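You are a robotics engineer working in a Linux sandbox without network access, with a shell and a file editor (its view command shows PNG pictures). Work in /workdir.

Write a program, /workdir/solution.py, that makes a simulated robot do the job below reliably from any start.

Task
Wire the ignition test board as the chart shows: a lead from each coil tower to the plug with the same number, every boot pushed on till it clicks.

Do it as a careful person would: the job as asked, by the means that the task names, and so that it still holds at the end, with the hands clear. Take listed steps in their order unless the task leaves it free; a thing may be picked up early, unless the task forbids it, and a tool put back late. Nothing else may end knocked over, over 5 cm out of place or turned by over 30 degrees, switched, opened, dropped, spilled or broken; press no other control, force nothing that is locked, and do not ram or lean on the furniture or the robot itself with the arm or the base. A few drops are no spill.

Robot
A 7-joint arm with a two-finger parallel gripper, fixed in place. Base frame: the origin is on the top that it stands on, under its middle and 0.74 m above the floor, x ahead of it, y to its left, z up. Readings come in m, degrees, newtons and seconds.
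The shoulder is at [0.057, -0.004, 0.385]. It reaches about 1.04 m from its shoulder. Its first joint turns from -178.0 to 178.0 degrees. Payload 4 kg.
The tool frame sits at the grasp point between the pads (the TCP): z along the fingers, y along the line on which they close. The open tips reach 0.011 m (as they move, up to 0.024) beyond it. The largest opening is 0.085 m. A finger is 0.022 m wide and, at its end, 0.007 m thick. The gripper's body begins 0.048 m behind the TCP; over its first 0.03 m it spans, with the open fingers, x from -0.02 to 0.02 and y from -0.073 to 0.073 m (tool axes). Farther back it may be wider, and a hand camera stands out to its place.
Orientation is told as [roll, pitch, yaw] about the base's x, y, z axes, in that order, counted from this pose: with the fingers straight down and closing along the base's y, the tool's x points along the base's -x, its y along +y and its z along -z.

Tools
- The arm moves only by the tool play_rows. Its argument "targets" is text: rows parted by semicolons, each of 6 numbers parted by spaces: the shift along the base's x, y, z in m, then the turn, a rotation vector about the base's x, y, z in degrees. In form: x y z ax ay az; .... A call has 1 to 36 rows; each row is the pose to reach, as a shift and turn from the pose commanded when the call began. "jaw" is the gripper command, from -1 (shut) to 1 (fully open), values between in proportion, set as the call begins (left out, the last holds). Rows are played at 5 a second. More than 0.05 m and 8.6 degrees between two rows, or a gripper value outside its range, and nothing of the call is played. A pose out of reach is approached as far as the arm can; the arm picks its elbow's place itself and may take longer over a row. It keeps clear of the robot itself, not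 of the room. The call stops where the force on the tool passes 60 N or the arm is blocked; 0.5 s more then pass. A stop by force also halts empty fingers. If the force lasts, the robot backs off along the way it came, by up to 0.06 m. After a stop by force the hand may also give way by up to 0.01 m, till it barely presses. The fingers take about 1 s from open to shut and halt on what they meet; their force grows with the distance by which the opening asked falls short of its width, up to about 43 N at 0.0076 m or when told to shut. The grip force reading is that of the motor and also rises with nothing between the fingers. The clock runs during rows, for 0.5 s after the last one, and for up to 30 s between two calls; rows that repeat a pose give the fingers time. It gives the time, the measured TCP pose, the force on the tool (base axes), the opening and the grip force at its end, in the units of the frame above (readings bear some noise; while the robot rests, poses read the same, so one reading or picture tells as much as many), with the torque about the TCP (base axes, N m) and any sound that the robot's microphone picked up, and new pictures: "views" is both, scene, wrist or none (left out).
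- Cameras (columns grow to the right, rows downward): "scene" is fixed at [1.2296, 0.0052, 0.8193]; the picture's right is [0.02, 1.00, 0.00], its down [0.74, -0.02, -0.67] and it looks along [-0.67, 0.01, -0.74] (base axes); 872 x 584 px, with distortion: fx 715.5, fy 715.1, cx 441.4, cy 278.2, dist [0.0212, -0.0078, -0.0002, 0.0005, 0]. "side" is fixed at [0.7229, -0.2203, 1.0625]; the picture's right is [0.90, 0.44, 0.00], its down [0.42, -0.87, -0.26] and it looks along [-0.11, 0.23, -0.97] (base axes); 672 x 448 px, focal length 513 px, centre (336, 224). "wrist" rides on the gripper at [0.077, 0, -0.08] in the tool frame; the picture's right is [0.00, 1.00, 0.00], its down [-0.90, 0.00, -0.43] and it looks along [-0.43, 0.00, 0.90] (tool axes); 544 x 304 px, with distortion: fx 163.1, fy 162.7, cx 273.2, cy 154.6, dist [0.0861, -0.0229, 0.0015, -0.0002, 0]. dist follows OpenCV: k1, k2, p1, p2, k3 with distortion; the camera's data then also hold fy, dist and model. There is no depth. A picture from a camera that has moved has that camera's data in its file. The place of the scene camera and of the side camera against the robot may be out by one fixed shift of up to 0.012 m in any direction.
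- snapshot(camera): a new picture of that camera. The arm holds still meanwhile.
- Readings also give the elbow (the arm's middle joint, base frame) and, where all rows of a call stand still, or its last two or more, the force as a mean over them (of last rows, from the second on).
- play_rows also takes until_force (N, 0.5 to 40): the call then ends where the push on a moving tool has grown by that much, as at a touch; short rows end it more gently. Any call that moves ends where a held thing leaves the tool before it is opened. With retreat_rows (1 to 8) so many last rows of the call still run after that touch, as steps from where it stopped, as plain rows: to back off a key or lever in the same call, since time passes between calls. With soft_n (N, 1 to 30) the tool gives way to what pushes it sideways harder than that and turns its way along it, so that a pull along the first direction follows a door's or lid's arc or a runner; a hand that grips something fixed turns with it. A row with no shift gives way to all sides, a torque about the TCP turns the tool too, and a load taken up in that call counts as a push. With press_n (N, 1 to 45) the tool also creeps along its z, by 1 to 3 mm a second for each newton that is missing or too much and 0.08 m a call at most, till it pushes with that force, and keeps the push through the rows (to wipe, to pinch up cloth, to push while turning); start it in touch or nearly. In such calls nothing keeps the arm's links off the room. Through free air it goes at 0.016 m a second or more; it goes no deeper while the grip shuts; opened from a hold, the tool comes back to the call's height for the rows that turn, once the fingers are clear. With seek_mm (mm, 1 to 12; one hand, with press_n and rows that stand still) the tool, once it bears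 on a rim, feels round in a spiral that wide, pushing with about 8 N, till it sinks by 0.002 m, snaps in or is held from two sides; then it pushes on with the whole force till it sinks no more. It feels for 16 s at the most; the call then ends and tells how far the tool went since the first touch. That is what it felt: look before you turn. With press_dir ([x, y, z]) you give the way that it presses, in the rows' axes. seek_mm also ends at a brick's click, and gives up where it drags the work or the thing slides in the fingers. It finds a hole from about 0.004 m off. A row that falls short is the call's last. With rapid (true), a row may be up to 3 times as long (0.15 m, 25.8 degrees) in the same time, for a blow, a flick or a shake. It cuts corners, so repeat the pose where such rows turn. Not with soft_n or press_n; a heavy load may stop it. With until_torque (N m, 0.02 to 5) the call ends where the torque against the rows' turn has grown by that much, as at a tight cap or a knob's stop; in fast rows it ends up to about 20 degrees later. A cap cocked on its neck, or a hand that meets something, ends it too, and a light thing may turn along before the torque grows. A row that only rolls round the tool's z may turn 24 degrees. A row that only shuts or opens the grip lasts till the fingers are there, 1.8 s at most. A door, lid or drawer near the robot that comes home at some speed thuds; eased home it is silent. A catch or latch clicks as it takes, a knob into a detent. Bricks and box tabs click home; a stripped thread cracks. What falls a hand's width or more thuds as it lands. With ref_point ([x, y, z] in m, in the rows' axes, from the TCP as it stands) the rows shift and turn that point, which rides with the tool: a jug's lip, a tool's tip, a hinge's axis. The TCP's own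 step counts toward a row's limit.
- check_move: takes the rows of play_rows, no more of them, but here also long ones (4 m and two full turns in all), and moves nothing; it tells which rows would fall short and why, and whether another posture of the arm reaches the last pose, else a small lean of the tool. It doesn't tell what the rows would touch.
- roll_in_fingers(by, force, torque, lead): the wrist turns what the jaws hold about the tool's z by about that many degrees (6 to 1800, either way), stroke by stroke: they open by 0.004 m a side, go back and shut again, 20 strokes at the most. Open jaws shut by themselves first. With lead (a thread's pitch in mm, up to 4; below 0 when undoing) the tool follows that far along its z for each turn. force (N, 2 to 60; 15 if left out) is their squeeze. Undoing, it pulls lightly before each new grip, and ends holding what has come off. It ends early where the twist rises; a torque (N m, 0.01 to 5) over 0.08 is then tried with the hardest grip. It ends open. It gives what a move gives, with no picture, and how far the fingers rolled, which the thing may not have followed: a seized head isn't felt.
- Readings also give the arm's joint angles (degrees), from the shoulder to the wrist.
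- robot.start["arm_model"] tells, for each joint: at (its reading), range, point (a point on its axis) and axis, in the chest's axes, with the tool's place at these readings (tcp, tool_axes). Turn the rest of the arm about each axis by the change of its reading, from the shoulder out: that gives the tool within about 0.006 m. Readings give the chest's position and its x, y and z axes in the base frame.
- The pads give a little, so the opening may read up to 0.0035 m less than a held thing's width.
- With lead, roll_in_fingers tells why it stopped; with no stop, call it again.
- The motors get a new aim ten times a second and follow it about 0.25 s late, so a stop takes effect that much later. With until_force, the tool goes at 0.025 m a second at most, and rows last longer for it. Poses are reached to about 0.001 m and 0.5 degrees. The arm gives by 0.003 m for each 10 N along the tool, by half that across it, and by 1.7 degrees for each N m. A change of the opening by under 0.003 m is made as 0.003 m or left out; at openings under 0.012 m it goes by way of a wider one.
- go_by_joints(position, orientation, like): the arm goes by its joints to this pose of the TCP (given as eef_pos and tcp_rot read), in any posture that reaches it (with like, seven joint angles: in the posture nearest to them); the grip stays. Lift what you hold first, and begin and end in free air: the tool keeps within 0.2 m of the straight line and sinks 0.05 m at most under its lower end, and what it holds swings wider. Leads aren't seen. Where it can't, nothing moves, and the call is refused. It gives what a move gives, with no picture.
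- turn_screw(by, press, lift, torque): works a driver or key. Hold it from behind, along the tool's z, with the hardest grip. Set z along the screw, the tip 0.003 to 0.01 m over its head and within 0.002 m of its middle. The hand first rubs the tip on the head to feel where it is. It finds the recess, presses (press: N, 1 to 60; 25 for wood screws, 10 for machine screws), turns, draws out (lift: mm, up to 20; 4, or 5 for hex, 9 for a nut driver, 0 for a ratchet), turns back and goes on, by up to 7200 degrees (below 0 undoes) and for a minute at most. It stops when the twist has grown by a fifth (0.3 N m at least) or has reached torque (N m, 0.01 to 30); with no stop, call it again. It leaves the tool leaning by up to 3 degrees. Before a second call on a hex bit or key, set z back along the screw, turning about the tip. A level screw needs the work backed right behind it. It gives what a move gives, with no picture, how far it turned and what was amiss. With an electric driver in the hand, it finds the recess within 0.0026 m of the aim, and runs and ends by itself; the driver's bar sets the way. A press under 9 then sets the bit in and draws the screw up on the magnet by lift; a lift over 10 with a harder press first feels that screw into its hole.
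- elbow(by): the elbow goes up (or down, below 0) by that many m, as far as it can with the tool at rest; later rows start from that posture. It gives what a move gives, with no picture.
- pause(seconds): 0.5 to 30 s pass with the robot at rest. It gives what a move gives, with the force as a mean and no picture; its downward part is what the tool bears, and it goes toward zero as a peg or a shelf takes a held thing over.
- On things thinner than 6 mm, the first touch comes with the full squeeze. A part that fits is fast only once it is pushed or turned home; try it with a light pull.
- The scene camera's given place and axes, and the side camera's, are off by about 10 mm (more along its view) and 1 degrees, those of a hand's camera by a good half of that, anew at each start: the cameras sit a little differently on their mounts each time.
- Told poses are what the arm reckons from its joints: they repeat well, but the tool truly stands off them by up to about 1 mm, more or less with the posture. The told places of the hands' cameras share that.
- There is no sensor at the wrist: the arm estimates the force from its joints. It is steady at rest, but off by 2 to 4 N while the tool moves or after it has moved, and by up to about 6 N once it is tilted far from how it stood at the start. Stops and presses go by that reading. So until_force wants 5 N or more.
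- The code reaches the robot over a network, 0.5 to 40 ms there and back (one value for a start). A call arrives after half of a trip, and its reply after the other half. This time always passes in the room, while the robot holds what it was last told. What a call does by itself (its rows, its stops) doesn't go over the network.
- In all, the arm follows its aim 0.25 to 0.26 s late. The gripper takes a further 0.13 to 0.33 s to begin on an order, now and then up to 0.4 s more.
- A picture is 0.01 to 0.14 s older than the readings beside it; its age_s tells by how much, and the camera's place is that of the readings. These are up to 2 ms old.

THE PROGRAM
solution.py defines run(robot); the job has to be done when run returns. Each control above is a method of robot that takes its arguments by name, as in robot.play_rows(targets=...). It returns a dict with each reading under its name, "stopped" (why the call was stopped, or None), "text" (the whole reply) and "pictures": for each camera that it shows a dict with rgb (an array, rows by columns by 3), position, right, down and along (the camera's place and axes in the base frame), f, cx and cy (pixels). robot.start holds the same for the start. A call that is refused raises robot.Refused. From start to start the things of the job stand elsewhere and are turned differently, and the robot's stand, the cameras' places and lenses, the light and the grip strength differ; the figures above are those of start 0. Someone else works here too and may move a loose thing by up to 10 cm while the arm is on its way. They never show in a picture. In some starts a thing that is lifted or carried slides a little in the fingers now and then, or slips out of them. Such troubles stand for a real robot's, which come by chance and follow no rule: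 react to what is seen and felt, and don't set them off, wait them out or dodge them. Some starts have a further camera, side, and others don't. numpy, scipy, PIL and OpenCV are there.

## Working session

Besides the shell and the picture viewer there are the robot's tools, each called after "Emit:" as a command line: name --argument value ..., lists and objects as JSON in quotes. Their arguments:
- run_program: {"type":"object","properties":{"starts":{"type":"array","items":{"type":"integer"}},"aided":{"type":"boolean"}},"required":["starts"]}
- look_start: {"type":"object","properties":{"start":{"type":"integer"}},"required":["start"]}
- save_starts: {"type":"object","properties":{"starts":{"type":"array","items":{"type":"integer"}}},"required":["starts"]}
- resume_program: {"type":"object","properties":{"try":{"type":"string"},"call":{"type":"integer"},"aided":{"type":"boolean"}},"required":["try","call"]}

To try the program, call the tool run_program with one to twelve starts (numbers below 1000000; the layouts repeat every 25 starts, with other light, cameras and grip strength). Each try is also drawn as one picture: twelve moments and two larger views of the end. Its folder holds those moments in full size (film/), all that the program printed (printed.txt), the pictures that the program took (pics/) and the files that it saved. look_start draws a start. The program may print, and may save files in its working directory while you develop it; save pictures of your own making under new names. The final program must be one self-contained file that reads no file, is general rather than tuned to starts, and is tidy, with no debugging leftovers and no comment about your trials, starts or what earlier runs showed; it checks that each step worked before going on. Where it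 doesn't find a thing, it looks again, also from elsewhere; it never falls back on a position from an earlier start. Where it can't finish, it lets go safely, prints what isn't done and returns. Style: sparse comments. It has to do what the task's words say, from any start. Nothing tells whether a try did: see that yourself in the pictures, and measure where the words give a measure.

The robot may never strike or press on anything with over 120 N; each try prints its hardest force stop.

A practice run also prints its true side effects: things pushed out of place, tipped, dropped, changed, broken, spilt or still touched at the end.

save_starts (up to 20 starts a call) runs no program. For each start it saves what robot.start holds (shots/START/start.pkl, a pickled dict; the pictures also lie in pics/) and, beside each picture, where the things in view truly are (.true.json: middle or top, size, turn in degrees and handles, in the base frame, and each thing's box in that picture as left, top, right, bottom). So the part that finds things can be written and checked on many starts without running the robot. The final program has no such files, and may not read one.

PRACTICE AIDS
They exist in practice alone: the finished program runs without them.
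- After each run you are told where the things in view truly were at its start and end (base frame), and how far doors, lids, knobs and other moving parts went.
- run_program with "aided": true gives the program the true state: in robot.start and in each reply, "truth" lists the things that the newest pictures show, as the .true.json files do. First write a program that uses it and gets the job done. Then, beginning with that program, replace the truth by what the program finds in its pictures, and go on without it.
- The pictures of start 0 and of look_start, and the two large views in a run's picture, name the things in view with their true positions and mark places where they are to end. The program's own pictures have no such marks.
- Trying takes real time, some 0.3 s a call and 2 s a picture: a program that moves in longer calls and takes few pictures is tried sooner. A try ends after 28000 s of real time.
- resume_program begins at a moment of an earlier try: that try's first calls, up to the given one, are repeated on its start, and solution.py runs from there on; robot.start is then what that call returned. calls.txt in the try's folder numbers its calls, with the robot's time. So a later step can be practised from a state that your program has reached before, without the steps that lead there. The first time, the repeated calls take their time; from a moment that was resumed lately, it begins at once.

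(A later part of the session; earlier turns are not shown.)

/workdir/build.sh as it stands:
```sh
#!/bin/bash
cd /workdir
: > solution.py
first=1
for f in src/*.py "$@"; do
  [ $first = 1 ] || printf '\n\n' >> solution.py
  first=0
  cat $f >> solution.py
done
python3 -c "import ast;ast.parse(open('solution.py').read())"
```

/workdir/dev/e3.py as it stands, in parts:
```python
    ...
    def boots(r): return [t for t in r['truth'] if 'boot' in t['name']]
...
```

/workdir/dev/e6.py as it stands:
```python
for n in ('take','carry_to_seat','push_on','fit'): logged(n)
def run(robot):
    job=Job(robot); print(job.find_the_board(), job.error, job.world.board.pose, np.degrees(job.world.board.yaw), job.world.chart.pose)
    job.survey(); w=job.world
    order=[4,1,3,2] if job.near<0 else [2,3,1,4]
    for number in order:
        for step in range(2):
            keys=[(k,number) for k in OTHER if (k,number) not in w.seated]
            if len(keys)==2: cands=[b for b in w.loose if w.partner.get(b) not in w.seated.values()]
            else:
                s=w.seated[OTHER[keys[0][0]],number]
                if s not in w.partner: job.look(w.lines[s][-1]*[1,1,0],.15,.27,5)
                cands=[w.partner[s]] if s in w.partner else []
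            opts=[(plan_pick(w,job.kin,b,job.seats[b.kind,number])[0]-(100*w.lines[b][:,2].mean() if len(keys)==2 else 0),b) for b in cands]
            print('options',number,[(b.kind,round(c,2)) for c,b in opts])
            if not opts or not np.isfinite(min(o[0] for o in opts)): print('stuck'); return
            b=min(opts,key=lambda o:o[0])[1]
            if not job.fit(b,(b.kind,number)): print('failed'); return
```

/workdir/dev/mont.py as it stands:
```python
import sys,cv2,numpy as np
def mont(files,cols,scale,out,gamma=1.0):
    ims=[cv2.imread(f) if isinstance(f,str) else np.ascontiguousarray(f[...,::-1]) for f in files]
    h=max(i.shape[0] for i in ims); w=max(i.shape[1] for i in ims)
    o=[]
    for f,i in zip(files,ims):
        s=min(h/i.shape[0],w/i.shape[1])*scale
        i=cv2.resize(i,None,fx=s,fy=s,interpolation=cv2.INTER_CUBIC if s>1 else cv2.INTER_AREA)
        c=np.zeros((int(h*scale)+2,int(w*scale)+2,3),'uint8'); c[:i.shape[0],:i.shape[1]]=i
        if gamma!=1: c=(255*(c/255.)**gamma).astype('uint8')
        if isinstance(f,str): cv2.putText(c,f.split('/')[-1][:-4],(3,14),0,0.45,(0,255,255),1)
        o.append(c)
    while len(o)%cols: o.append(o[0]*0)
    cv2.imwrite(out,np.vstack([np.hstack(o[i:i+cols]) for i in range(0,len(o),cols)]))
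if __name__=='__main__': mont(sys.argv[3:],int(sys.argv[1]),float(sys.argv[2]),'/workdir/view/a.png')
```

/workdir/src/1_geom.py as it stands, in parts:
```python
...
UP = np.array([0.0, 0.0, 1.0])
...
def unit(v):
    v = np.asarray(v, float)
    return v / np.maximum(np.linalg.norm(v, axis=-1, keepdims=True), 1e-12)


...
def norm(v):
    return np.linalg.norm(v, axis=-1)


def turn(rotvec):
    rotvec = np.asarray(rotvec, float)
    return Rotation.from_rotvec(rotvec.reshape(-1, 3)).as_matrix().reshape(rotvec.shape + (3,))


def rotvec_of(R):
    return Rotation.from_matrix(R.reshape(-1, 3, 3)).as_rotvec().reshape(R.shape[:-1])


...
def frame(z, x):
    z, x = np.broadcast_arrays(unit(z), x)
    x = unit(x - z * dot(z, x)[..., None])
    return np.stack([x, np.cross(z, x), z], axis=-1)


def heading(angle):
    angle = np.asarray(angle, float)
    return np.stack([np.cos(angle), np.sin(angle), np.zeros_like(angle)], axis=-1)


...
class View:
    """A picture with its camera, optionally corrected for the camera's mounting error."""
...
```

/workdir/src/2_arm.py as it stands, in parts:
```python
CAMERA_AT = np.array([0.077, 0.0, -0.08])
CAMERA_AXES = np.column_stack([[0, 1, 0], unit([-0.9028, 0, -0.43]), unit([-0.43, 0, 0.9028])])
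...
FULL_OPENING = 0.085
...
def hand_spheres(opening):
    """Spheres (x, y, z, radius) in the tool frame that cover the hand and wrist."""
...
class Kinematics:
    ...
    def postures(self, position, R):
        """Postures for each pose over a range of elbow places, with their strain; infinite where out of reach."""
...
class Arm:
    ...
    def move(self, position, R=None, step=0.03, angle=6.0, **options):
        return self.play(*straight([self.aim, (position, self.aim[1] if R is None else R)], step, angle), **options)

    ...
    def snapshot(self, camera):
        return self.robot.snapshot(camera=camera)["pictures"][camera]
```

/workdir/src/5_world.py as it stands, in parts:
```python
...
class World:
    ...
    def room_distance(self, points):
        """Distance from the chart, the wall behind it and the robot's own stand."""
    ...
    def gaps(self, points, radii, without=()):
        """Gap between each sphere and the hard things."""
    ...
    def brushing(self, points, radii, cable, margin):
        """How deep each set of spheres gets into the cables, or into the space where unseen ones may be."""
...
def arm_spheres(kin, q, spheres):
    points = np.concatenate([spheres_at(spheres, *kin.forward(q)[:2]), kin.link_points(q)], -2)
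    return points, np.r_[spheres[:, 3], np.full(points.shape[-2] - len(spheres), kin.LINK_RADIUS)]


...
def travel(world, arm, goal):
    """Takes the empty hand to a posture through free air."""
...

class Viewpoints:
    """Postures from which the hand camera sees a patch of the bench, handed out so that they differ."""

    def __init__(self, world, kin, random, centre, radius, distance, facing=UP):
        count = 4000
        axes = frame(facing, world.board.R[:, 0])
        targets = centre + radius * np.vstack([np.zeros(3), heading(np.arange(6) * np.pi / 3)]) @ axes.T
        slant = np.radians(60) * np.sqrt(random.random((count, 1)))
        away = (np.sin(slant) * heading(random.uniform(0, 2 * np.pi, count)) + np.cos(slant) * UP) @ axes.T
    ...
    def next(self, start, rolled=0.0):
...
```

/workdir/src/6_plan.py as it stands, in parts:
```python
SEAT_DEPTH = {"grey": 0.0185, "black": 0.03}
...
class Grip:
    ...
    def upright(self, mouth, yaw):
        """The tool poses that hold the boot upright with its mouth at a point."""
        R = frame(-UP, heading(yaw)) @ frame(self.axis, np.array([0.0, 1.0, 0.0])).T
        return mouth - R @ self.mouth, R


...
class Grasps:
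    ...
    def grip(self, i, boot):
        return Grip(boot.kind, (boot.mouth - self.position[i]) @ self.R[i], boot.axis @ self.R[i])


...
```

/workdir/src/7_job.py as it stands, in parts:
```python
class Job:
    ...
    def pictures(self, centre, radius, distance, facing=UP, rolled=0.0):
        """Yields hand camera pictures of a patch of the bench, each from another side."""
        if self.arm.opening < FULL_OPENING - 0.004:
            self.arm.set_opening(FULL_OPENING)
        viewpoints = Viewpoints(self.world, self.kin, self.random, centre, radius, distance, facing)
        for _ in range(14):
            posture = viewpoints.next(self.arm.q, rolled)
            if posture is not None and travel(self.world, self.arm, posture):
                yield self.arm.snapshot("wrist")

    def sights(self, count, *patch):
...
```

Emit:
run_program --starts '[8,7]' --aided true

```text
start 8: the program ran to its end; ended at 179 s after 92 calls; force stops 0; side effects: none; picture: runs/007_start8/film.png
truly, at the start (base frame, m): ignition lead middle [0.739, -0.354, 0.005]; long plug boot middle [0.661, -0.483, 0.009], turned 137.0 degrees; short coil boot middle [0.626, -0.432, 0.011], turned 137.0 degrees; ignition lead middle [0.679, -0.229, 0.005]; long plug boot middle [0.618, -0.367, 0.009], turned 145.0 degrees; short coil boot middle [0.577, -0.322, 0.011], turned 145.0 degrees; ignition lead middle [0.321, 0.107, 0.005]; long plug boot middle [0.219, -0.004, 0.009], turned 126.0 degrees; short coil boot middle [0.195, 0.052, 0.011], turned 126.0 degrees; ignition lead middle [0.272, 0.216, 0.005]; long plug boot middle [0.175, 0.1, 0.009], turned 129.0 degrees; short coil boot middle [0.148, 0.156, 0.011], turned 129.0 degrees; wiring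 chart middle [0.315, -0.356, 0.133], turned 151.0 degrees
truly, at the end (base frame, m): ignition lead middle [0.739, -0.354, 0.005]; long plug boot middle [0.661, -0.483, 0.009], turned 137.0 degrees; short coil boot middle [0.626, -0.432, 0.011], turned 137.0 degrees; ignition lead middle [0.615, -0.242, 0.019]; long plug boot middle [0.55, -0.435, 0.009], turned 154.0 degrees; short coil boot middle [0.474, -0.126, 0.064], turned 63.0 degrees; ignition lead middle [0.321, 0.107, 0.005]; long plug boot middle [0.219, -0.004, 0.009], turned 126.0 degrees; short coil boot middle [0.195, 0.052, 0.011], turned 126.0 degrees; ignition lead middle [0.272, 0.216, 0.005]; long plug boot middle [0.175, 0.1, 0.009], turned 129.0 degrees; short coil boot middle [0.148, 0.156, 0.011], turned 129.0 degrees
((3, 1, 2, 4), (1, 2, 3, 4)) [-0.002  0.001  0.021  0.009  0.012  0.004] [ 0.419 -0.146  2.357] 135.0580665950339 [ 0.354 -0.281  2.628]
look 1 call 31 t 91 n 6 (3.4s): b[-30   2   1]q1.13P b[-41   7   1]q1.11P g[-23   1   1]q0.85P g[-35   6   1]q0.81P
look 2 call 43 t 142 n 6 (2.7s): b[-30   2   1]q1.13P b[35  0  1]q1.12P b[-41   7   1]q1.11P b[24  4  1]q1.10P g[-23   1   1]q0.85P g[-35   6   1]q0.81P g[30  2  1]q0.80P g[41 -2  1]q0.73P
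options 2 [('black', np.float64(1.01)), ('black', np.float64(0.79)), ('black', np.float64(inf)), ('black', np.float64(0.84)), ('grey', np.float64(0.21)), ('grey', np.float64(1.34)), ('grey', np.float64(0.28)), ('grey', np.float64(0.27))]
look 3 call 54 t 175 n 4 (2.5s): b[-30   2   1]q1.13P b[35  0  1]q1.12P b[-41   7   1]q1.11P b[24  4  1]q1.10P g[-35   6   1]q0.81P g[30  2  1]q0.80P g[-23   1   1]q0.79P g[41 -2  1]q0.73P
  take -> True call 61 t 204 w 0.0148 q [-29.  60. -19.  79.  56.  54.  32.]
  carry_to_seat -> 2.51 call 62 t 241 w 0.0151 q [  22.   74.   25.   73.   21.   84. -141.]
   ! 64 play_rows {'targets': 7, 'until_force': 12} stopped in row 7: the force on the tool changed by as much a []  [0.4714, -0.1327, 0.0973] [1.9, -5.0, 1.1] 0.0216
   ! 67 play_rows {'targets': 7, 'until_force': 12} stopped in row 7: the force on the tool changed by as much a []  [0.47, -0.1338, 0.099] [4.1, -0.1, 0.9] 0.0213
   ! 70 play_rows {'targets': 7, 'until_force': 12} stopped in row 5: the force on the tool changed by as much a []  [0.4734, -0.1265, 0.1072] [1.2, -0.6, 3.9] 0.0213
   ! 73 play_rows {'targets': 7, 'until_force': 12} stopped in row 7: the force on the tool changed by as much a []  [0.4657, -0.1396, 0.1019] [1.8, -3.1, 0.9] 0.0213
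   ! 76 play_rows {'targets': 7, 'until_force': 12} stopped in row 5: the force on the tool changed by as much a []  [0.4778, -0.1228, 0.1074] [1.4, -0.9, 1.5] 0.0213
  push_on -> False call 77 t 303 w 0.0213 q [  23.   76.   25.   70.   19.   84. -141.]
look 4 call 92 t 358 n 6 (2.4s): b[35  0  1]q1.12P b[-41   7   1]q1.11P b[24  4  1]q1.10P g[-3 -6  7]q0.88 g[-35   6   1]q0.81P g[30  2  1]q0.80P g[41 -2  1]q0.73P
  fit -> False call 92 t 358 w 0.0851 q [-14.  42.  -6.  61.  -1.  82.  -3.]
failed

start 7: the program ran to its end; ended at 178 s after 94 calls; force stops 0; side effects: none; picture: runs/007_start7/film.png
truly, at the start (base frame, m): ignition lead middle [0.742, -0.45, 0.005]; long plug boot middle [0.679, -0.588, 0.009], turned 144.0 degrees; short coil boot middle [0.639, -0.541, 0.011], turned 144.0 degrees; ignition lead middle [0.7, -0.319, 0.005]; long plug boot middle [0.612, -0.442, 0.009], turned 133.0 degrees; short coil boot middle [0.581, -0.388, 0.011], turned 133.0 degrees; ignition lead middle [0.393, 0.03, 0.005]; long plug boot middle [0.323, -0.107, 0.009], turned 142.0 degrees; short coil boot middle [0.288, -0.055, 0.011], turned 142.0 degrees; ignition lead middle [0.39, 0.174, 0.005]; long plug boot middle [0.275, 0.081, 0.009], turned 116.0 degrees; short coil boot middle [0.262, 0.124, 0.011], turned 123.0 degrees; wiring chart middle [0.258, -0.342, 0.133], turned 128.0 degrees
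truly, at the end (base frame, m): ignition lead middle [0.742, -0.45, 0.005]; long plug boot middle [0.679, -0.588, 0.009], turned 144.0 degrees; short coil boot middle [0.639, -0.541, 0.011], turned 144.0 degrees; ignition lead middle [0.7, -0.319, 0.005]; long plug boot middle [0.612, -0.442, 0.009], turned 133.0 degrees; short coil boot middle [0.582, -0.389, 0.011], turned 134.0 degrees; ignition lead middle [0.4, 0.024, 0.005]; long plug boot middle [0.323, -0.107, 0.009], turned 139.0 degrees; short coil boot middle [0.288, -0.055, 0.011], turned 139.0 degrees; ignition lead middle [0.548, -0.375, 0.022]; long plug boot middle [0.588, -0.241, 0.017], turned -27.0 degrees; short coil boot middle [0.516, -0.253, 0.063], turned 25.0 degrees; wiring chart middle [0.258, -0.342, 0.133], turned 128.0 degrees
((3, 1, 2, 4), (1, 2, 3, 4)) [0.004 0.001 0.004 0.011 0.011 0.001] [ 0.49  -0.217  2.358] 135.11986860856896 [ 0.325 -0.289  2.262]
look 1 call 30 t 93 n 6 (3.3s): b[-25   7   1]q1.09P b[-39  13   1]q0.94P g[-33  12   1]q0.85P g[-19   6   1]q0.83P
look 2 call 42 t 135 n 6 (3.1s): b[-25   7   1]q1.09P b[36 -6  1]q1.09P b[20  4  1]q0.95P b[-39  13   1]q0.94P g[-33  12   1]q0.85P g[-19   6   1]q0.83P g[26  3  1]q0.82P g[40 -8  1]q0.75P
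options 2 [('black', np.float64(2.29)), ('black', np.float64(0.95)), ('black', np.float64(0.3)), ('black', np.float64(inf)), ('grey', np.float64(4.5)), ('grey', np.float64(inf)), ('grey', np.float64(0.27)), ('grey', np.float64(0.19))]
look 3 call 50 t 165 n 4 (2.4s): b[36 -6  1]q1.11P b[-25   7   1]q1.09P b[20  4  1]q0.95P b[-39  13   1]q0.94P g[-33  12   1]q0.85P g[-19   6   1]q0.83P g[40 -8  1]q0.81P g[26  3  1]q0.78P
  take -> True call 57 t 199 w 0.0153 q [ 26.  46.  -8. 120.   9.  41.  -9.]
  carry_to_seat -> 3.77 call 61 t 239 w 0.0153 q [  6.  64.   2. 131. -54. -72. -14.]
   ! 63 play_rows {'targets': 7, 'until_force': 12} stopped in row 7: the force on the tool changed by as much a []  [0.5214, -0.2034, 0.1041] [-0.3, -2.0, -4.2] 0.0225
   ! 66 play_rows {'targets': 7, 'until_force': 12} stopped in row 6: the force on the tool changed by as much a []  [0.5236, -0.2084, 0.1066] [1.1, -1.7, -5.3] 0.0225
   ! 69 play_rows {'targets': 7, 'until_force': 12} stopped in row 6: the force on the tool changed by as much a []  [0.5184, -0.1992, 0.1081] [-0.4, -0.6, -2.2] 0.0225
   ! 72 play_rows {'targets': 7, 'until_force': 12} stopped in row 7: the force on the tool changed by as much a []  [0.5271, -0.212, 0.1042] [1.4, -1.4, -3.0] 0.0225
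   ! 75 play_rows {'targets': 7, 'until_force': 12} stopped in row 6: the force on the tool changed by as much a []  [0.5152, -0.1959, 0.109] [0.4, -1.2, -2.2] 0.0225
  push_on -> False call 76 t 289 w 0.0225 q [  8.  67.   3. 130. -54. -72. -17.]
look 4 call 94 t 344 n 6 (3.1s): b[-25   7   1]q1.09P b[-39  13   1]q0.94P b[20  4  1]q0.93 g[-33  12   1]q0.85P g[-5  1  7]q0.83 g[-19   6   1]q0.83P g[26  3  1]q0.78 b[-9 -5  2]q0.73
  fit -> False call 94 t 344 w 0.0852 q [-63.  58. -29.  44.  -1.  98. -17.]
failed
```

```bash
cd /workdir && awk '/^#6[1-7] /,/^chest position/' runs/007_start8/replies.txt | grep -v -E "^(elbow|chest|joints allow|ft_torque)" | cut -c1-330; cat runs/007_start8/calls.txt | awk '{printf "%s:%s:%s ", $1,$2,substr($4,1,2)}'; grep -B3 -A12 "heard: snap" runs/004_start8/printed.txt | head -5 | cut -c1-400; sed -n 30,40p runs/004_start8/printed.txt | cut -c1-300
```

```text
#61 play_rows {'targets': 5}
clock: 123.3
eef_pos: [0.5732, -0.3165, 0.1008]
tcp_rot: [13.0, -23.5, -131.1]
contact_force: [1.0, 0.4, -3.3]
grip_width: 0.0148
grasp_force: 24.8
joint angles: [-28.6, 59.8, -18.8, 79.0, 56.2, 54.4, 31.9]
#62 play_rows {'targets': 36}
clock: 131.5
eef_pos: [0.4721, -0.1308, 0.1295]
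tcp_rot: [-0.2, 65.2, 54.1]
contact_force: [1.6, 0.5, -0.3]
grip_width: 0.0151
grasp_force: 24.9
joint angles: [22.4, 74.1, 25.4, 72.8, 20.7, 83.7, -141.3]
#63 play_rows {'targets': 2}
clock: 132.4
eef_pos: [0.472, -0.1305, 0.1114]
tcp_rot: [0.1, 65.1, 54.0]
contact_force: [-0.6, -1.5, -0.9]
grip_width: 0.0204
grasp_force: 25.5
joint angles: [21.9, 76.3, 25.2, 71.3, 19.9, 83.4, -141.8]
#64 play_rows {'targets': 7, 'until_force': 12}
clock: 134.7
eef_pos: [0.4714, -0.1327, 0.0973]
tcp_rot: [0.1, 65.6, 53.9]
contact_force: [1.9, -5.0, 1.1]
grip_width: 0.0216
grasp_force: 24.8
joint angles: [21.2, 78.0, 24.1, 70.2, 20.5, 83.4, -142.8]
#65 play_rows {'targets': 1}
clock: 135.6
eef_pos: [0.4716, -0.1309, 0.1111]
tcp_rot: [-0.3, 64.4, 54.2]
contact_force: [2.4, -2.1, -0.2]
grip_width: 0.0216
grasp_force: 24.8
joint angles: [21.8, 75.4, 24.3, 72.6, 20.7, 82.1, -142.5]
#66 play_rows {'targets': 1}
clock: 136.3
eef_pos: [0.4687, -0.1331, 0.112]
tcp_rot: [-0.4, 64.3, 54.0]
contact_force: [1.1, 0.2, -1.6]
grip_width: 0.0216
grasp_force: 24.9
joint angles: [21.8, 75.0, 24.4, 73.6, 20.9, 81.5, -142.6]
#67 play_rows {'targets': 7, 'until_force': 12}
clock: 138.4
eef_pos: [0.47, -0.1338, 0.099]
tcp_rot: [-0.7, 64.3, 53.9]
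contact_force: [4.1, -0.1, 0.9]
grip_width: 0.0213
grasp_force: 24.7
joint angles: [21.7, 76.7, 24.5, 72.5, 20.4, 81.0, -142.9]
1:1.2:pl 2:1.2:sn 3:3.5:pl 4:3.6:sn 5:7.4:pl 6:7.4:sn 7:11.3:pl 8:11.3:sn 9:14.1:pl 10:14.1:sn 11:19.4:pl 12:19.4:sn 13:27.2:pl 14:28.1:pl 15:28.2:sn 16:31.9:pl 17:31.9:sn 18:35.0:pl 19:35.0:sn 20:40.6:pl 21:40.6:sn 22:45.5:pl 23:45.5:sn 24:48.2:pl 25:48.3:sn 26:51.8:pl 27:51.8:sn 28:55.3:pl 29:55.4:sn 30:57.3:pl 31:57.4:sn 32:63.9:pl 33:63.9:sn 34:68.4:pl 35:68.4:sn 36:72.9:pl 37:72.9:sn 38:77.0:pl 39:77.0:sn 40:82.5:pl 41:82.5:sn 42:87.1:pl 43:87.2:sn 44:95.0:pl 45:95.1:sn 46:96.4:go 47:97.7:go 48:98.9:go 49:100.1:go 50:100.1:sn 51:104.7:pl 52:104.7:sn 53:107.6:pl 54:107.7:sn 55:113.7:pl 56:114.5:pl 57:116.8:pl 58:117.9:pl 59:119.2:pl 60:121.8:pl 61:123.3:pl 62:131.5:pl 63:132.4:pl 64:134.7:pl 65:135.6:pl 66:136.3:pl 67:138.4:pl 68:139.1:pl 69:139.9:pl 70:141.4:pl 71:142.2:pl 72:142.9:pl 73:144.8:pl 74:145.6:pl 75:146.5:pl 76:148.1:pl 77:148.8:pl 78:150.9:pl 79:152.4:pl 80:154.9:pl 81:158.3:pl 82:158.3:sn 83:161.5:pl 84:161.5:sn 85:165.5:pl 86:165.5:sn 87:168.5:pl 88:168.5:sn 89:174.6:pl 90:174.6:sn 91:179.3:pl 92:179.3:sn joints allow a turn about the tool's z of: [210.0, -200.0]
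chest position: [-0.0001, 0.0, 0.3848]
chest axes: [[1.0, 0.0, 0.0003], [0.0, 1.0, -0.0001], [-0.0003, 0.0001, 1.0]]
heard: snap
clock: 21.7
eef_pos: [0.4354, -0.1922, 0.0883]
tcp_rot: [-0.1, -45.6, 161.9]
contact_force: [1.4, 1.5, 25.7]
ft_torque: [0.4, 0.22, 0.05]
grip_width: 0.0224
grasp_force: 25.0
joint angles: [-30.9, 74.4, -16.6, 57.1, 16.9, 96.6, -4.1]
elbow: [0.404, -0.2128, 0.5]
joints allow a turn about the tool's z of: [210.0, -200.0]
chest position: [-0.0001, 0.0, 0.3848]
chest axes: [[1.0, 0.0, 0.0003], [0.0, 1.0, -0.0001], [-0.0003, 0.0001, 1.0]]
```

View /workdir/runs/007_start8/film.png

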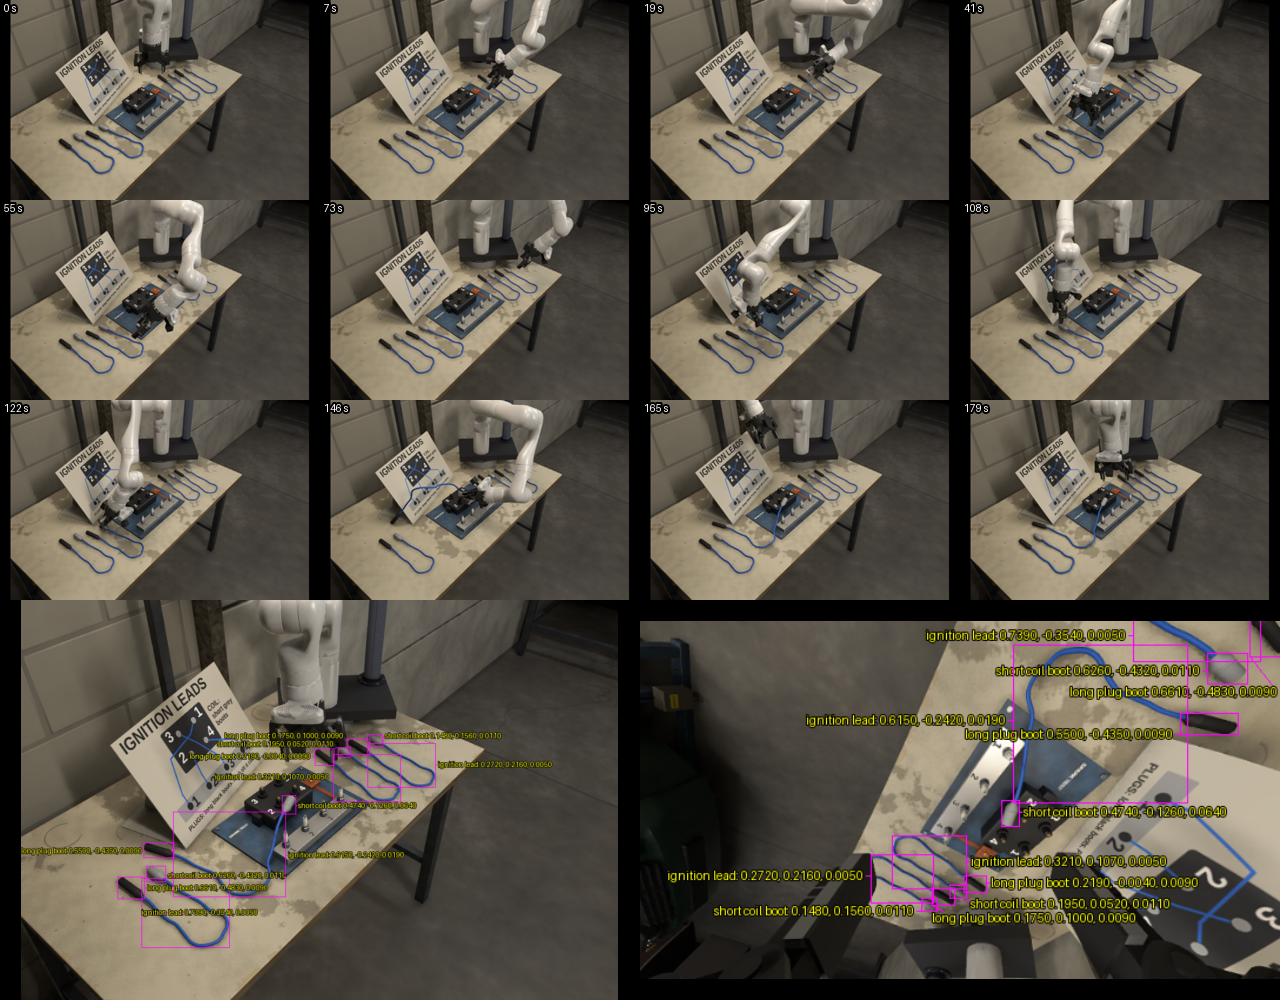

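```bash
cd /workdir && python3 - <<'EOF'
s=open('src/5_world.py').read()
a=s.index("class Viewpoints")
s=s[:a]+'''def viewpoint(world, arm, random, patch, earlier, rolled):
    """A posture from which the hand camera sees a patch (centre, radius, distance, facing) unlike the earlier ones."""
    centre, radius, distance, facing = patch
    count, kin = 3000, arm.kin
    plane = frame(facing, world.board.R[:, 0])
    targets = centre + radius * np.vstack([np.zeros(3), heading(np.arange(6) * np.pi / 3)]) @ plane.T
    slant = np.radians(60) * np.sqrt(random.random((count, 1)))
    away = (np.sin(slant) * heading(random.uniform(0, 2 * np.pi, count)) + np.cos(slant) * UP) @ plane.T
    stretch = random.uniform(0.85, 1.6, count)
    eyes = centre + away * distance * stretch[:, None]
    camera = frame(-away + random.normal(0, 0.3, (count, 3)), heading(random.uniform(0, 2 * np.pi, count)))
    camera[::2] = turn(random.normal(0, 0.25, (count // 2, 3))) @ arm.R @ CAMERA_AXES
    local = (targets - eyes[:, None]) @ camera
    x, y = np.moveaxis(local[..., :2] / np.maximum(local[..., 2:], 1e-3), -1, 0)
    shown = (np.abs(x) < 1.3) & (y > -0.8) & (y < np.where(np.abs(x) < 0.25, 0.5, 0.18))
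    rays = targets + np.linspace(0.15, 0.9, 8)[:, None, None, None] * (eyes[:, None] - targets)
    shown &= np.all(world.room_distance(rays) > np.minimum(world.room_distance(targets), 0.005), axis=0)
    axes = camera @ CAMERA_AXES.T
    positions = eyes - axes @ CAMERA_AT
    cost = 5 * (1 - shown.mean(1)) + 3 * stretch + 0.8 * slant[:, 0] ** 2
    cost += np.maximum(0.8 * norm(rotvec_of(axes @ arm.R.T)), 2.5 * norm(positions - arm.position))
    for view in earlier:
        cost += 6 * np.exp(-(norm(away - unit(view.position - centre)) / 0.38) ** 2)
        cost += rolled * np.exp(-(norm(camera[..., 0] - view.R[:, 0]) / 0.6) ** 2)
    keep = shown[:, 0] & (shown.mean(1) > 0.5)
    q, strain = kin.postures(positions[keep], axes[keep])
    cost = np.where(strain < 1.2, cost[keep, None] + strain + 0.3 * norm(q - arm.q), np.inf).ravel()
    order, cable = np.argsort(cost)[:np.isfinite(cost).sum()], cKDTree(world.cloud)
    for first in range(0, len(order), 200):
        batch = q.reshape(-1, 7)[order[first:first + 200]]
        points, radii = arm_spheres(kin, batch, hand_spheres(FULL_OPENING))
        free = (world.gaps(points, radii).min(-1) > 0.04) & (world.brushing(points, radii, cable, 0.03) == 0)
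        if free.any():
            return batch[free.argmax()]
    return None
'''
open('src/5_world.py','w').write(s)
s=open('src/7_job.py').read()
s=s.replace("""        viewpoints = Viewpoints(self.world, self.kin, self.random, centre, radius, distance, facing)
        for _ in range(14):
            posture = viewpoints.next(self.arm.q, rolled)
            if posture is not None and travel(self.world, self.arm, posture):
                yield self.arm.snapshot("wrist")
""","""        earlier = []
        for _ in range(14):
            posture = viewpoint(self.world, self.arm, self.random, (centre, radius, distance, facing), earlier, rolled)
            if posture is not None and travel(self.world, self.arm, posture):
                earlier.append(View(self.arm.snapshot("wrist")))
                yield earlier[-1].picture
""")
open('src/7_job.py','w').write(s)
EOF
cat > dev/prof.py <<'EOF'
def push_on(self, grip, seat, yaw):
    arm = self.arm
    position, R = grip.upright(seat, yaw); depth = SEAT_DEPTH[grip.kind]
    outward = unit(R[:, 2] * [1, 1, 0])
    arm.move(position + (depth + 0.008) * UP, R, 0.015); f0=arm.force
    pickle.dump(dict(pic=arm.snapshot('wrist'),scene=arm.snapshot('scene'),grip=(grip.kind,grip.mouth,grip.axis),pose=(arm.position,arm.R),seat=seat,error=self.error),open(f'hand{self.robot.n}.pkl','wb'))
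    clicks=arm.clicks; out=[]
    for d in np.arange(0,0.05,0.003):
        arm.move(position+(depth-d)*UP,R,0.003)
        m=arm.position+arm.R@grip.mouth-seat-depth*UP
        out.append(f"{d*1e3:.0f}:{-m[2]*1e3:.1f}/{(arm.force-f0)[2]:.0f}N{'*' if arm.clicks>clicks else ''}")
        if (arm.force-f0)[2]>38: break
    print(grip.kind,'slant',np.degrees(np.arcsin(grip.axis[2])).round(),np.sign(grip.axis[0]),'h',self.world.board.R.T@-outward,' '.join(out))
    return arm.clicks>clicks
Job.push_on=push_on
EOF
cat dev/hooks.py dev/prof.py dev/e6.py > /tmp/x.py; ./build.sh /tmp/x.py
```

```text
(no output)
```

Emit:
run_program --starts '[8,7,0,10]' --aided true

```text
start 8: the program ran to its end; ended at 179 s after 107 calls; force stops 0; side effects: none; picture: runs/008_start8/film.png
truly, at the start (base frame, m): ignition lead middle [0.739, -0.354, 0.005]; long plug boot middle [0.661, -0.483, 0.009], turned 137.0 degrees; short coil boot middle [0.626, -0.432, 0.011], turned 137.0 degrees; ignition lead middle [0.679, -0.229, 0.005]; long plug boot middle [0.618, -0.367, 0.009], turned 145.0 degrees; short coil boot middle [0.577, -0.322, 0.011], turned 145.0 degrees; ignition lead middle [0.321, 0.107, 0.005]; long plug boot middle [0.219, -0.004, 0.009], turned 126.0 degrees; short coil boot middle [0.195, 0.052, 0.011], turned 126.0 degrees; ignition lead middle [0.272, 0.216, 0.005]; long plug boot middle [0.175, 0.1, 0.009], turned 129.0 degrees; short coil boot middle [0.148, 0.156, 0.011], turned 129.0 degrees; wiring chart middle [0.315, -0.356, 0.133], turned 151.0 degrees
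truly, at the end (base frame, m): ignition lead middle [0.739, -0.354, 0.005]; long plug boot middle [0.661, -0.483, 0.009], turned 137.0 degrees; short coil boot middle [0.626, -0.432, 0.011], turned 137.0 degrees; ignition lead middle [0.679, -0.229, 0.005]; long plug boot middle [0.618, -0.367, 0.009], turned 145.0 degrees; short coil boot middle [0.577, -0.322, 0.011], turned 145.0 degrees; ignition lead middle [0.323, 0.105, 0.005]; long plug boot middle [0.219, -0.004, 0.009], turned 126.0 degrees; short coil boot middle [0.2, 0.046, 0.011], turned 128.0 degrees; ignition lead middle [0.436, -0.046, 0.07]; long plug boot middle [0.246, 0.056, 0.021], turned -108.0 degrees; short coil boot middle [0.461, -0.147, 0.084], turned -34.0 degrees; wiring chart middle [0.315, -0.356, 0.133], turned 151.0 degrees
((3, 1, 2, 4), (1, 2, 3, 4)) [-0.002  0.001  0.021  0.01   0.013  0.003] [ 0.419 -0.146  2.359] 135.15647953943878 [ 0.354 -0.278  2.65 ]
look 1 call 30 t 62 n 6 (2.6s): b[-41   7   1]q1.15P b[-30   2   1]q1.13P g[-35   6   1]q0.88P g[-23   1   1]q0.84P
look 2 call 45 t 102 n 6 (4.4s): b[-41   7   1]q1.15P b[-30   2   1]q1.13P b[24  4  1]q1.12P b[35  0  1]q1.07P g[-35   6   1]q0.88P g[30  2  1]q0.87P g[-23   1   1]q0.84P g[40 -2  1]q0.76P
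options 2 [('black', np.float64(1.87)), ('black', np.float64(0.92)), ('black', np.float64(0.69)), ('black', np.float64(0.74)), ('grey', np.float64(1.41)), ('grey', np.float64(0.32)), ('grey', np.float64(0.24)), ('grey', np.float64(0.23))]
look 3 call 53 t 123 n 4 (2.7s): b[-41   7   1]q1.15P b[-30   2   1]q1.13P b[35  0  1]q1.12P b[24  4  1]q1.12P g[-35   6   1]q0.88P g[-23   1   1]q0.84P g[30  2  1]q0.84P g[41 -2  1]q0.81P
  take -> True call 61 t 147 w 0.0157 q [ 18.  73. -45. 106.  29.  71. 136.]
  carry_to_seat -> 5.65 call 62 t 167 w 0.0157 q [ 9. 53. 11. 91. 24. 62. 38.]
   ! 74 play_rows {'targets': 2} None ['heard: snap']  [0.4689, -0.136, 0.0994] [0.0, -1.4, 15.2] 0.0224
grey slant 52.0 1.0 h [ 0.154 -0.988  0.   ] 0:-0.0/-1N 3:3.1/-3N 6:5.3/1N 9:6.7/4N 12:11.0/5N 15:12.0/9N 18:12.8/13N 21:15.3/12N 24:17.5/13N* 27:17.4/20N* 30:17.5/26N* 33:19.7/29N* 36:20.0/36N* 39:26.1/27N* 42:28.0/28N* 45:32.2/26N* 48:37.3/20N*
  push_on -> True call 82 t 219 w 0.0224 q [ 9. 60. 12. 90. 24. 57. 34.]
look 4 call 97 t 259 n 6 (5.1s): b[-41   7   1]q1.15P b[-30   2   1]q1.13P b[24  4  1]q1.12P g[-35   6   1]q0.88P g[-23   1   1]q0.84P g[30  2  1]q0.84P g[ 12 -13   3]q0.77
  fit -> True call 97 t 259 w 0.0851 q [  2.  61. -18.  33.  47.  94.  52.]
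look 5 call 107 t 283 n 5 (2.9s): b[-41   7   1]q1.15P b[24  4  1]q1.12P b[-30   2   1]q1.11P g[-35   6   1]q0.86P g[30  2  1]q0.84P g[-23   1   1]q0.84P g[ 12 -13   3]q0.77
options 2 []
stuck

start 7: the program ran to its end; ended at 178 s after 111 calls; force stops 0; side effects: none; picture: runs/008_start7/film.png
truly, at the start (base frame, m): ignition lead middle [0.742, -0.45, 0.005]; long plug boot middle [0.679, -0.588, 0.009], turned 144.0 degrees; short coil boot middle [0.639, -0.541, 0.011], turned 144.0 degrees; ignition lead middle [0.7, -0.319, 0.005]; long plug boot middle [0.612, -0.442, 0.009], turned 133.0 degrees; short coil boot middle [0.581, -0.388, 0.011], turned 133.0 degrees; ignition lead middle [0.393, 0.03, 0.005]; long plug boot middle [0.323, -0.107, 0.009], turned 142.0 degrees; short coil boot middle [0.288, -0.055, 0.011], turned 142.0 degrees; ignition lead middle [0.39, 0.174, 0.005]; long plug boot middle [0.275, 0.081, 0.009], turned 116.0 degrees; short coil boot middle [0.262, 0.124, 0.011], turned 123.0 degrees; wiring chart middle [0.258, -0.342, 0.133], turned 128.0 degrees
truly, at the end (base frame, m): ignition lead middle [0.742, -0.45, 0.005]; long plug boot middle [0.679, -0.588, 0.009], turned 144.0 degrees; short coil boot middle [0.639, -0.541, 0.011], turned 144.0 degrees; ignition lead middle [0.7, -0.319, 0.005]; long plug boot middle [0.612, -0.442, 0.009], turned 133.0 degrees; short coil boot middle [0.581, -0.388, 0.011], turned 133.0 degrees; ignition lead middle [0.398, 0.025, 0.005]; long plug boot middle [0.323, -0.107, 0.009], turned 141.0 degrees; short coil boot middle [0.288, -0.055, 0.011], turned 135.0 degrees; ignition lead middle [0.516, -0.113, 0.076]; long plug boot middle [0.329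, -0.004, 0.019], turned -109.0 degrees; short coil boot middle [0.532, -0.218, 0.084], turned -23.0 degrees; wiring chart middle [0.258, -0.342, 0.133], turned 128.0 degrees
((3, 1, 2, 4), (1, 2, 3, 4)) [0.005 0.    0.004 0.008 0.011 0.002] [ 0.49  -0.217  2.359] 135.15216096881318 [ 0.327 -0.289  2.245]
look 1 call 33 t 70 n 6 (3.8s): b[-24   7   1]q1.12 b[-39  13   1]q1.05P g[-33  12   1]q0.85P
look 2 call 45 t 101 n 6 (3.5s): b[-24   7   1]q1.12 b[36 -6  1]q1.11P b[20  4  1]q1.10P b[-39  13   1]q1.05P g[-33  12   1]q0.85P g[26  3  1]q0.85P g[40 -8  1]q0.76P
options 2 [('black', np.float64(1.01)), ('black', np.float64(0.85)), ('black', np.float64(0.77)), ('black', np.float64(inf)), ('grey', np.float64(2.06)), ('grey', np.float64(0.3)), ('grey', np.float64(0.28))]
look 3 call 53 t 119 n 4 (2.0s): b[-24   7   1]q1.12 b[36 -6  1]q1.11P b[20  4  1]q1.10P b[-39  13   1]q1.05P g[-33  12   1]q0.85P g[26  3  1]q0.85P g[40 -8  1]q0.78P
  take -> True call 61 t 150 w 0.0153 q [ -4.  88. -68.  94.  48.  98. 127.]
  carry_to_seat -> 5.86 call 62 t 170 w 0.0153 q [-20.  60. -30.  82.  62.  78.  31.]
   ! 74 play_rows {'targets': 2} None ['heard: snap']  [0.5371, -0.2056, 0.0987] [-2.0, -1.6, 8.6] 0.0225
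grey slant 52.0 1.0 h [ 0.356 -0.935  0.   ] 0:0.1/-1N 3:2.0/2N 6:5.4/1N 9:7.2/5N 12:10.3/4N 15:11.9/6N 18:12.8/11N 21:13.8/15N 24:17.7/11N* 27:17.8/16N* 30:18.0/22N* 33:18.0/27N* 36:18.8/31N* 39:19.0/37N* 42:19.6/42N*
  push_on -> True call 80 t 208 w 0.0225 q [-18.  66. -28.  81.  64.  77.  27.]
look 4 call 98 t 256 n 6 (2.5s): b[-24   7   1]q1.12P b[20  4  1]q1.10P b[-39  13   1]q1.05P g[-33  12   1]q0.85P g[26  3  1]q0.85P g[ 13 -13   3]q0.71 g[-18   5   2]q0.69P
  fit -> True call 98 t 256 w 0.0852 q [-45.  49.  11.  46. -31.  94. -38.]
look 5 call 111 t 281 n 5 (2.4s): b[20  4  1]q1.10P b[-24   7   1]q1.08P b[-39  13   1]q1.05P g[-33  12   1]q0.85P g[26  3  1]q0.85P g[-18   6   1]q0.81P g[ 13 -13   3]q0.71
options 2 []
stuck

start 0: the program ran to its end; ended at 574 s after 333 calls; force stops 0; side effects: ht lead is still touched; ht lead is still touched; picture: runs/008_start0/film.png
truly, at the start (base frame, m): ignition lead middle [0.303, -0.158, 0.005]; long plug boot middle [0.155, -0.14, 0.009], turned 74.0 degrees; short coil boot middle [0.185, -0.086, 0.011], turned 74.0 degrees; ignition lead middle [0.5, -0.133, 0.005]; long plug boot middle [0.352, -0.119, 0.009], turned 77.0 degrees; short coil boot middle [0.379, -0.063, 0.011], turned 77.0 degrees; ignition lead middle [0.738, 0.195, 0.005]; long plug boot middle [0.612, 0.28, 0.009], turned 41.0 degrees; short coil boot middle [0.666, 0.31, 0.011], turned 42.0 degrees; ignition lead middle [0.869, 0.303, 0.005]; long plug boot middle [0.73, 0.363, 0.009], turned 55.0 degrees; short coil boot middle [0.776, 0.405, 0.011], turned 55.0 degrees
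truly, at the end (base frame, m): ignition lead middle [0.591, 0.151, 0.224]; long plug boot middle [0.648, 0.137, 0.084], turned 176.0 degrees; short coil boot middle [0.532, 0.147, 0.084], turned -168.0 degrees; ignition lead middle [0.416, 0.124, 0.17]; long plug boot middle [0.498, -0.01, 0.084], turned 75.0 degrees; short coil boot middle [0.489, 0.187, 0.086], turned 69.0 degrees; ignition lead middle [0.416, 0.162, 0.17]; long plug boot middle [0.538, 0.198, 0.065], turned 124.0 degrees; short coil boot middle [0.449, 0.145, 0.084], turned 162.0 degrees; ignition lead middle [0.869, 0.303, 0.005]; long plug boot middle [0.73, 0.363, 0.009], turned 55.0 degrees; short coil boot middle [0.776, 0.405, 0.011], turned 55.0 degrees; wiring chart middle [0.401, 0.355, 0.133], turned 33.0 degrees
 59.   7.  30. -23.  98.  44.]
options 1 [('black', np.float64(0.22))]
look 9 call 213 t 582 n 4 (2.0s): b[32 -2  1]q1.12P b[-16 -10   3]q1.06P b[18  1  1]q0.96P g[24 -1  1]q0.88P g[39 -2  1]q0.87P
  take -> True call 220 t 606 w 0.0124 q [-29.  53. -15.  94.  -6.  58. 112.]
  carry_to_seat -> 0.21 call 221 t 616 w 0.0163 q [-45.  76. -29.  72. -19.  81. 138.]
   ! 238 play_rows {'targets': 2} None ['heard: snap']  [0.5028, -0.0237, 0.0859] [-4.0, -1.4, 15.6] 0.0187
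black slant 25.0 -1.0 h [-0.549 -0.836  0.   ] 0:0.3/0N 3:2.7/0N 6:6.2/0N 9:9.1/1N 12:11.7/3N 15:15.2/2N 18:16.8/4N 21:18.5/8N 24:22.3/5N 27:24.3/7N 30:25.4/12N 33:26.2/16N 36:30.4/13N 39:32.9/14N* 42:32.9/21N* 45:32.9/27N* 48:32.9/33N*
  push_on -> True call 241 t 661 w 0.0187 q [-44.  82. -29.  67. -17.  82. 140.]
look 10 call 257 t 702 n 6 (2.6s): b[32 -2  1]q1.12P b[18  1  1]q0.96P g[24 -1  1]q0.88P g[39 -2  1]q0.87P
  fit -> True call 257 t 702 w 0.0852 q [-26.  47.  14.  59. -39.  85. -79.]
options 3 [('black', np.float64(inf)), ('black', np.float64(2.77)), ('grey', np.float64(1.08)), ('grey', np.float64(inf))]
look 11 call 268 t 729 n 4 (1.9s): b[32 -2  1]q1.09P b[18  1  1]q1.03P g[39 -2  1]q0.87P b[33 -2  0]q0.83 g[24 -1  1]q0.80P b[17  0 -1]q0.68
  take -> True call 278 t 767 w 0.0149 q [ 20.  75.  -2.  32. -13.  78. -65.]
  carry_to_seat -> 5.65 call 280 t 809 w 0.0144 q [ -22.   79.    7.  137. -104.   90. -147.]
   ! 292 play_rows {'targets': 2} None ['heard: snap']  [0.4399, 0.1322, 0.0864] [1.7, -2.1, 16.7] 0.0216
grey slant 15.0 -1.0 h [-0.989 -0.151  0.   ] 0:-0.2/2N 3:0.7/4N 6:1.9/9N 9:5.2/4N 12:9.2/5N 15:11.1/8N 18:12.3/12N 21:13.4/17N 24:17.0/15N* 27:17.0/22N* 30:17.1/26N* 33:17.1/33N* 36:17.3/39N*
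  push_on -> True call 296 t 843 w 0.0211 q [ -23.   87.    6.  130. -104.   92. -146.]
look 12 call 314 t 898 n 6 (2.8s): b[32 -2  1]q1.09P g[39 -2  1]q0.87P b[33 -2  0]q0.83 b[0 9 4]q0.75P b[17  0 -1]q0.68
  fit -> True call 314 t 898 w 0.0852 q [ 15.  50.  -3.  46.  10.  79. -67.]
options 3 [('black', np.float64(0.87))]
look 13 call 322 t 919 n 4 (3.1s): b[32 -2  1]q1.09P b[0 9 3]q1.08P g[39 -2  1]q0.87P b[33 -2  0]q0.83 b[17  0 -1]q0.68
   ! 330 play_rows {'targets': 5, 'until_force': 12} stopped in row 5: the force on the tool changed by as much a []  [0.4403, 0.2082, 0.0744] [2.4, -5.4, 18.4] 0.034
  take -> False call 333 t 1002 w 0.0124 q [  18.   37.  -10.  127. -115.   -4.  -92.]
  fit -> False call 333 t 1002 w 0.0124 q [  18.   37.  -10.  127. -115.   -4.  -92.]
failed

start 10: the program ran to its end; ended at 310 s after 200 calls; force stops 0; side effects: none; picture: runs/008_start10/film.png
truly, at the start (base frame, m): ignition lead middle [0.719, -0.448, 0.005]; long plug boot middle [0.692, -0.595, 0.009], turned 161.0 degrees; short coil boot middle [0.64, -0.563, 0.011], turned 161.0 degrees; ignition lead middle [0.757, -0.239, 0.005]; long plug boot middle [0.693, -0.371, 0.009], turned 150.0 degrees; short coil boot middle [0.648, -0.329, 0.011], turned 150.0 degrees; ignition lead middle [0.455, 0.086, 0.005]; long plug boot middle [0.344, -0.016, 0.009], turned 121.0 degrees; short coil boot middle [0.325, 0.042, 0.011], turned 121.0 degrees; ignition lead middle [0.394, 0.252, 0.004]; long plug boot middle [0.303, 0.131, 0.009], turned 132.0 degrees; short coil boot middle [0.273, 0.185, 0.011], turned 132.0 degrees; wiring chart middle [0.404, -0.423, 0.133], turned 137.0 degrees
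truly, at the end (base frame, m): ignition lead middle [0.719, -0.448, 0.005]; long plug boot middle [0.692, -0.595, 0.009], turned 161.0 degrees; short coil boot middle [0.64, -0.563, 0.011], turned 161.0 degrees; ignition lead middle [0.757, -0.239, 0.005]; long plug boot middle [0.693, -0.371, 0.009], turned 150.0 degrees; short coil boot middle [0.648, -0.329, 0.011], turned 150.0 degrees; ignition lead middle [0.563, -0.185, 0.223]; long plug boot middle [0.599, -0.158, 0.084], turned 177.0 degrees; short coil boot middle [0.532, -0.218, 0.084], turned 153.0 degrees; ignition lead middle [0.551, -0.167, 0.155]; long plug boot middle [0.47, -0.091, 0.036], turned 171.0 degrees; short coil boot middle [0.492, -0.258, 0.084], turned 85.0 degrees; wiring chart middle [0.404, -0.423, 0.133], turned 137.0 degrees
5P g[ 44 -13   1]q0.79 g[-35  14   1]q0.72P
  fit -> True call 98 t 230 w 0.0847 q [-50.  50.  13.  50. -31. 101. -96.]
options 2 [('black', np.float64(0.29))]
look 5 call 109 t 252 n 4 (2.0s): b[-25  -4   1]q1.11P b[-41  12   1]q1.09P b[16 -7  3]q1.07P b[ 38 -11   1]q0.91 g[-19  -3   1]q0.85P g[ 44 -13   1]q0.79 g[-35  14   1]q0.72P b[ 40 -16  -1]q0.70 b[ 36 -13   2]q0.69
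  take -> True call 116 t 272 w 0.0129 q [ 22.  60.  -5. 102.  49.  67. -99.]
  carry_to_seat -> 3.14 call 117 t 281 w 0.0178 q [  24.   69.   17.   80.   52.   67. -141.]
   ! 134 play_rows {'targets': 2} None ['heard: snap']  [0.5994, -0.1414, 0.0992] [-3.9, 3.7, 11.1] 0.0189
black slant 25.0 -1.0 h [ 0.708 -0.706  0.   ] 0:-0.2/0N 3:2.4/0N 6:6.1/-1N 9:8.8/-0N 12:11.6/-0N 15:14.5/1N 18:16.0/4N 21:17.1/6N 24:21.3/4N 27:23.0/8N 30:24.1/12N 33:24.9/15N 36:28.6/12N 39:31.4/12N* 42:31.4/18N* 45:31.4/23N* 48:31.4/29N*
  push_on -> True call 137 t 319 w 0.0189 q [  23.   75.   16.   77.   52.   66. -144.]
look 6 call 152 t 359 n 6 (3.5s): b[-25  -4   1]q1.11P b[-41  12   1]q1.09P b[ 38 -11   1]q0.91 g[-19  -4   1]q0.81P g[ 44 -13   1]q0.79 g[-35  14   1]q0.72P b[ 40 -16  -1]q0.70 b[ 36 -13   2]q0.69
  fit -> True call 152 t 359 w 0.0847 q [  3.  -7. -15. 132.  37.  36.  17.]
options 3 [('black', np.float64(inf)), ('black', np.float64(inf)), ('black', np.float64(inf)), ('grey', np.float64(2.29)), ('grey', np.float64(1.34)), ('grey', np.float64(inf)), ('black', np.float64(inf)), ('black', np.float64(1.56))]
look 7 call 160 t 379 n 4 (1.8s): b[ 38 -11   1]q1.14 b[-25  -4   1]q1.11P b[-41  12   1]q1.09P g[-19  -4   1]q0.81P g[ 44 -13   1]q0.79 g[-35  14   1]q0.72P
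  take -> True call 168 t 407 w 0.0147 q [  22.   73.  -36.   84. -154.  -88.  -25.]
  carry_to_seat -> 1.47 call 169 t 422 w 0.015 q [ -59.   45.  -18.  129. -147.   24.   10.]
   ! 180 play_rows {'targets': 2} None ['heard: snap']  [0.478, -0.2566, 0.0953] [-4.4, 3.6, 12.1] 0.0224
grey slant 52.0 1.0 h [0.776 0.631 0.   ] 0:-0.4/-1N 3:1.2/3N 6:1.6/8N 9:6.3/6N 12:10.1/5N 15:10.8/9N 18:11.9/14N 21:15.9/12N* 24:16.1/18N* 27:16.1/22N* 30:16.1/29N* 33:16.3/35N* 36:16.4/40N*
  push_on -> True call 185 t 455 w 0.0224 q [ -56.   52.  -12.  129. -148.   35.   14.]
look 8 call 200 t 492 n 6 (3.2s): b[ 38 -11   1]q1.14 b[-25  -4   1]q1.11P b[-41  12   1]q1.09P b[10 -7  3]q0.90P g[-19  -4   1]q0.81P g[-35  14   1]q0.72P b[10 -8  2]q0.71P
  fit -> True call 200 t 492 w 0.0851 q [-50.   2.  18. 132. -42.  55. -89.]
options 3 [('black', inf)]
stuck
```

```bash
cd /workdir
ls runs/008_start0/film; python3 dev/mont.py 3 0.72 $(ls runs/008_start0/film/* | tail -9)
```

```text
00_0s.png
01_20s.png
02_57s.png
03_89s.png
04_121s.png
05_146s.png
06_209s.png
07_250s.png
08_299s.png
09_371s.png
10_497s.png
11_574s.png
```

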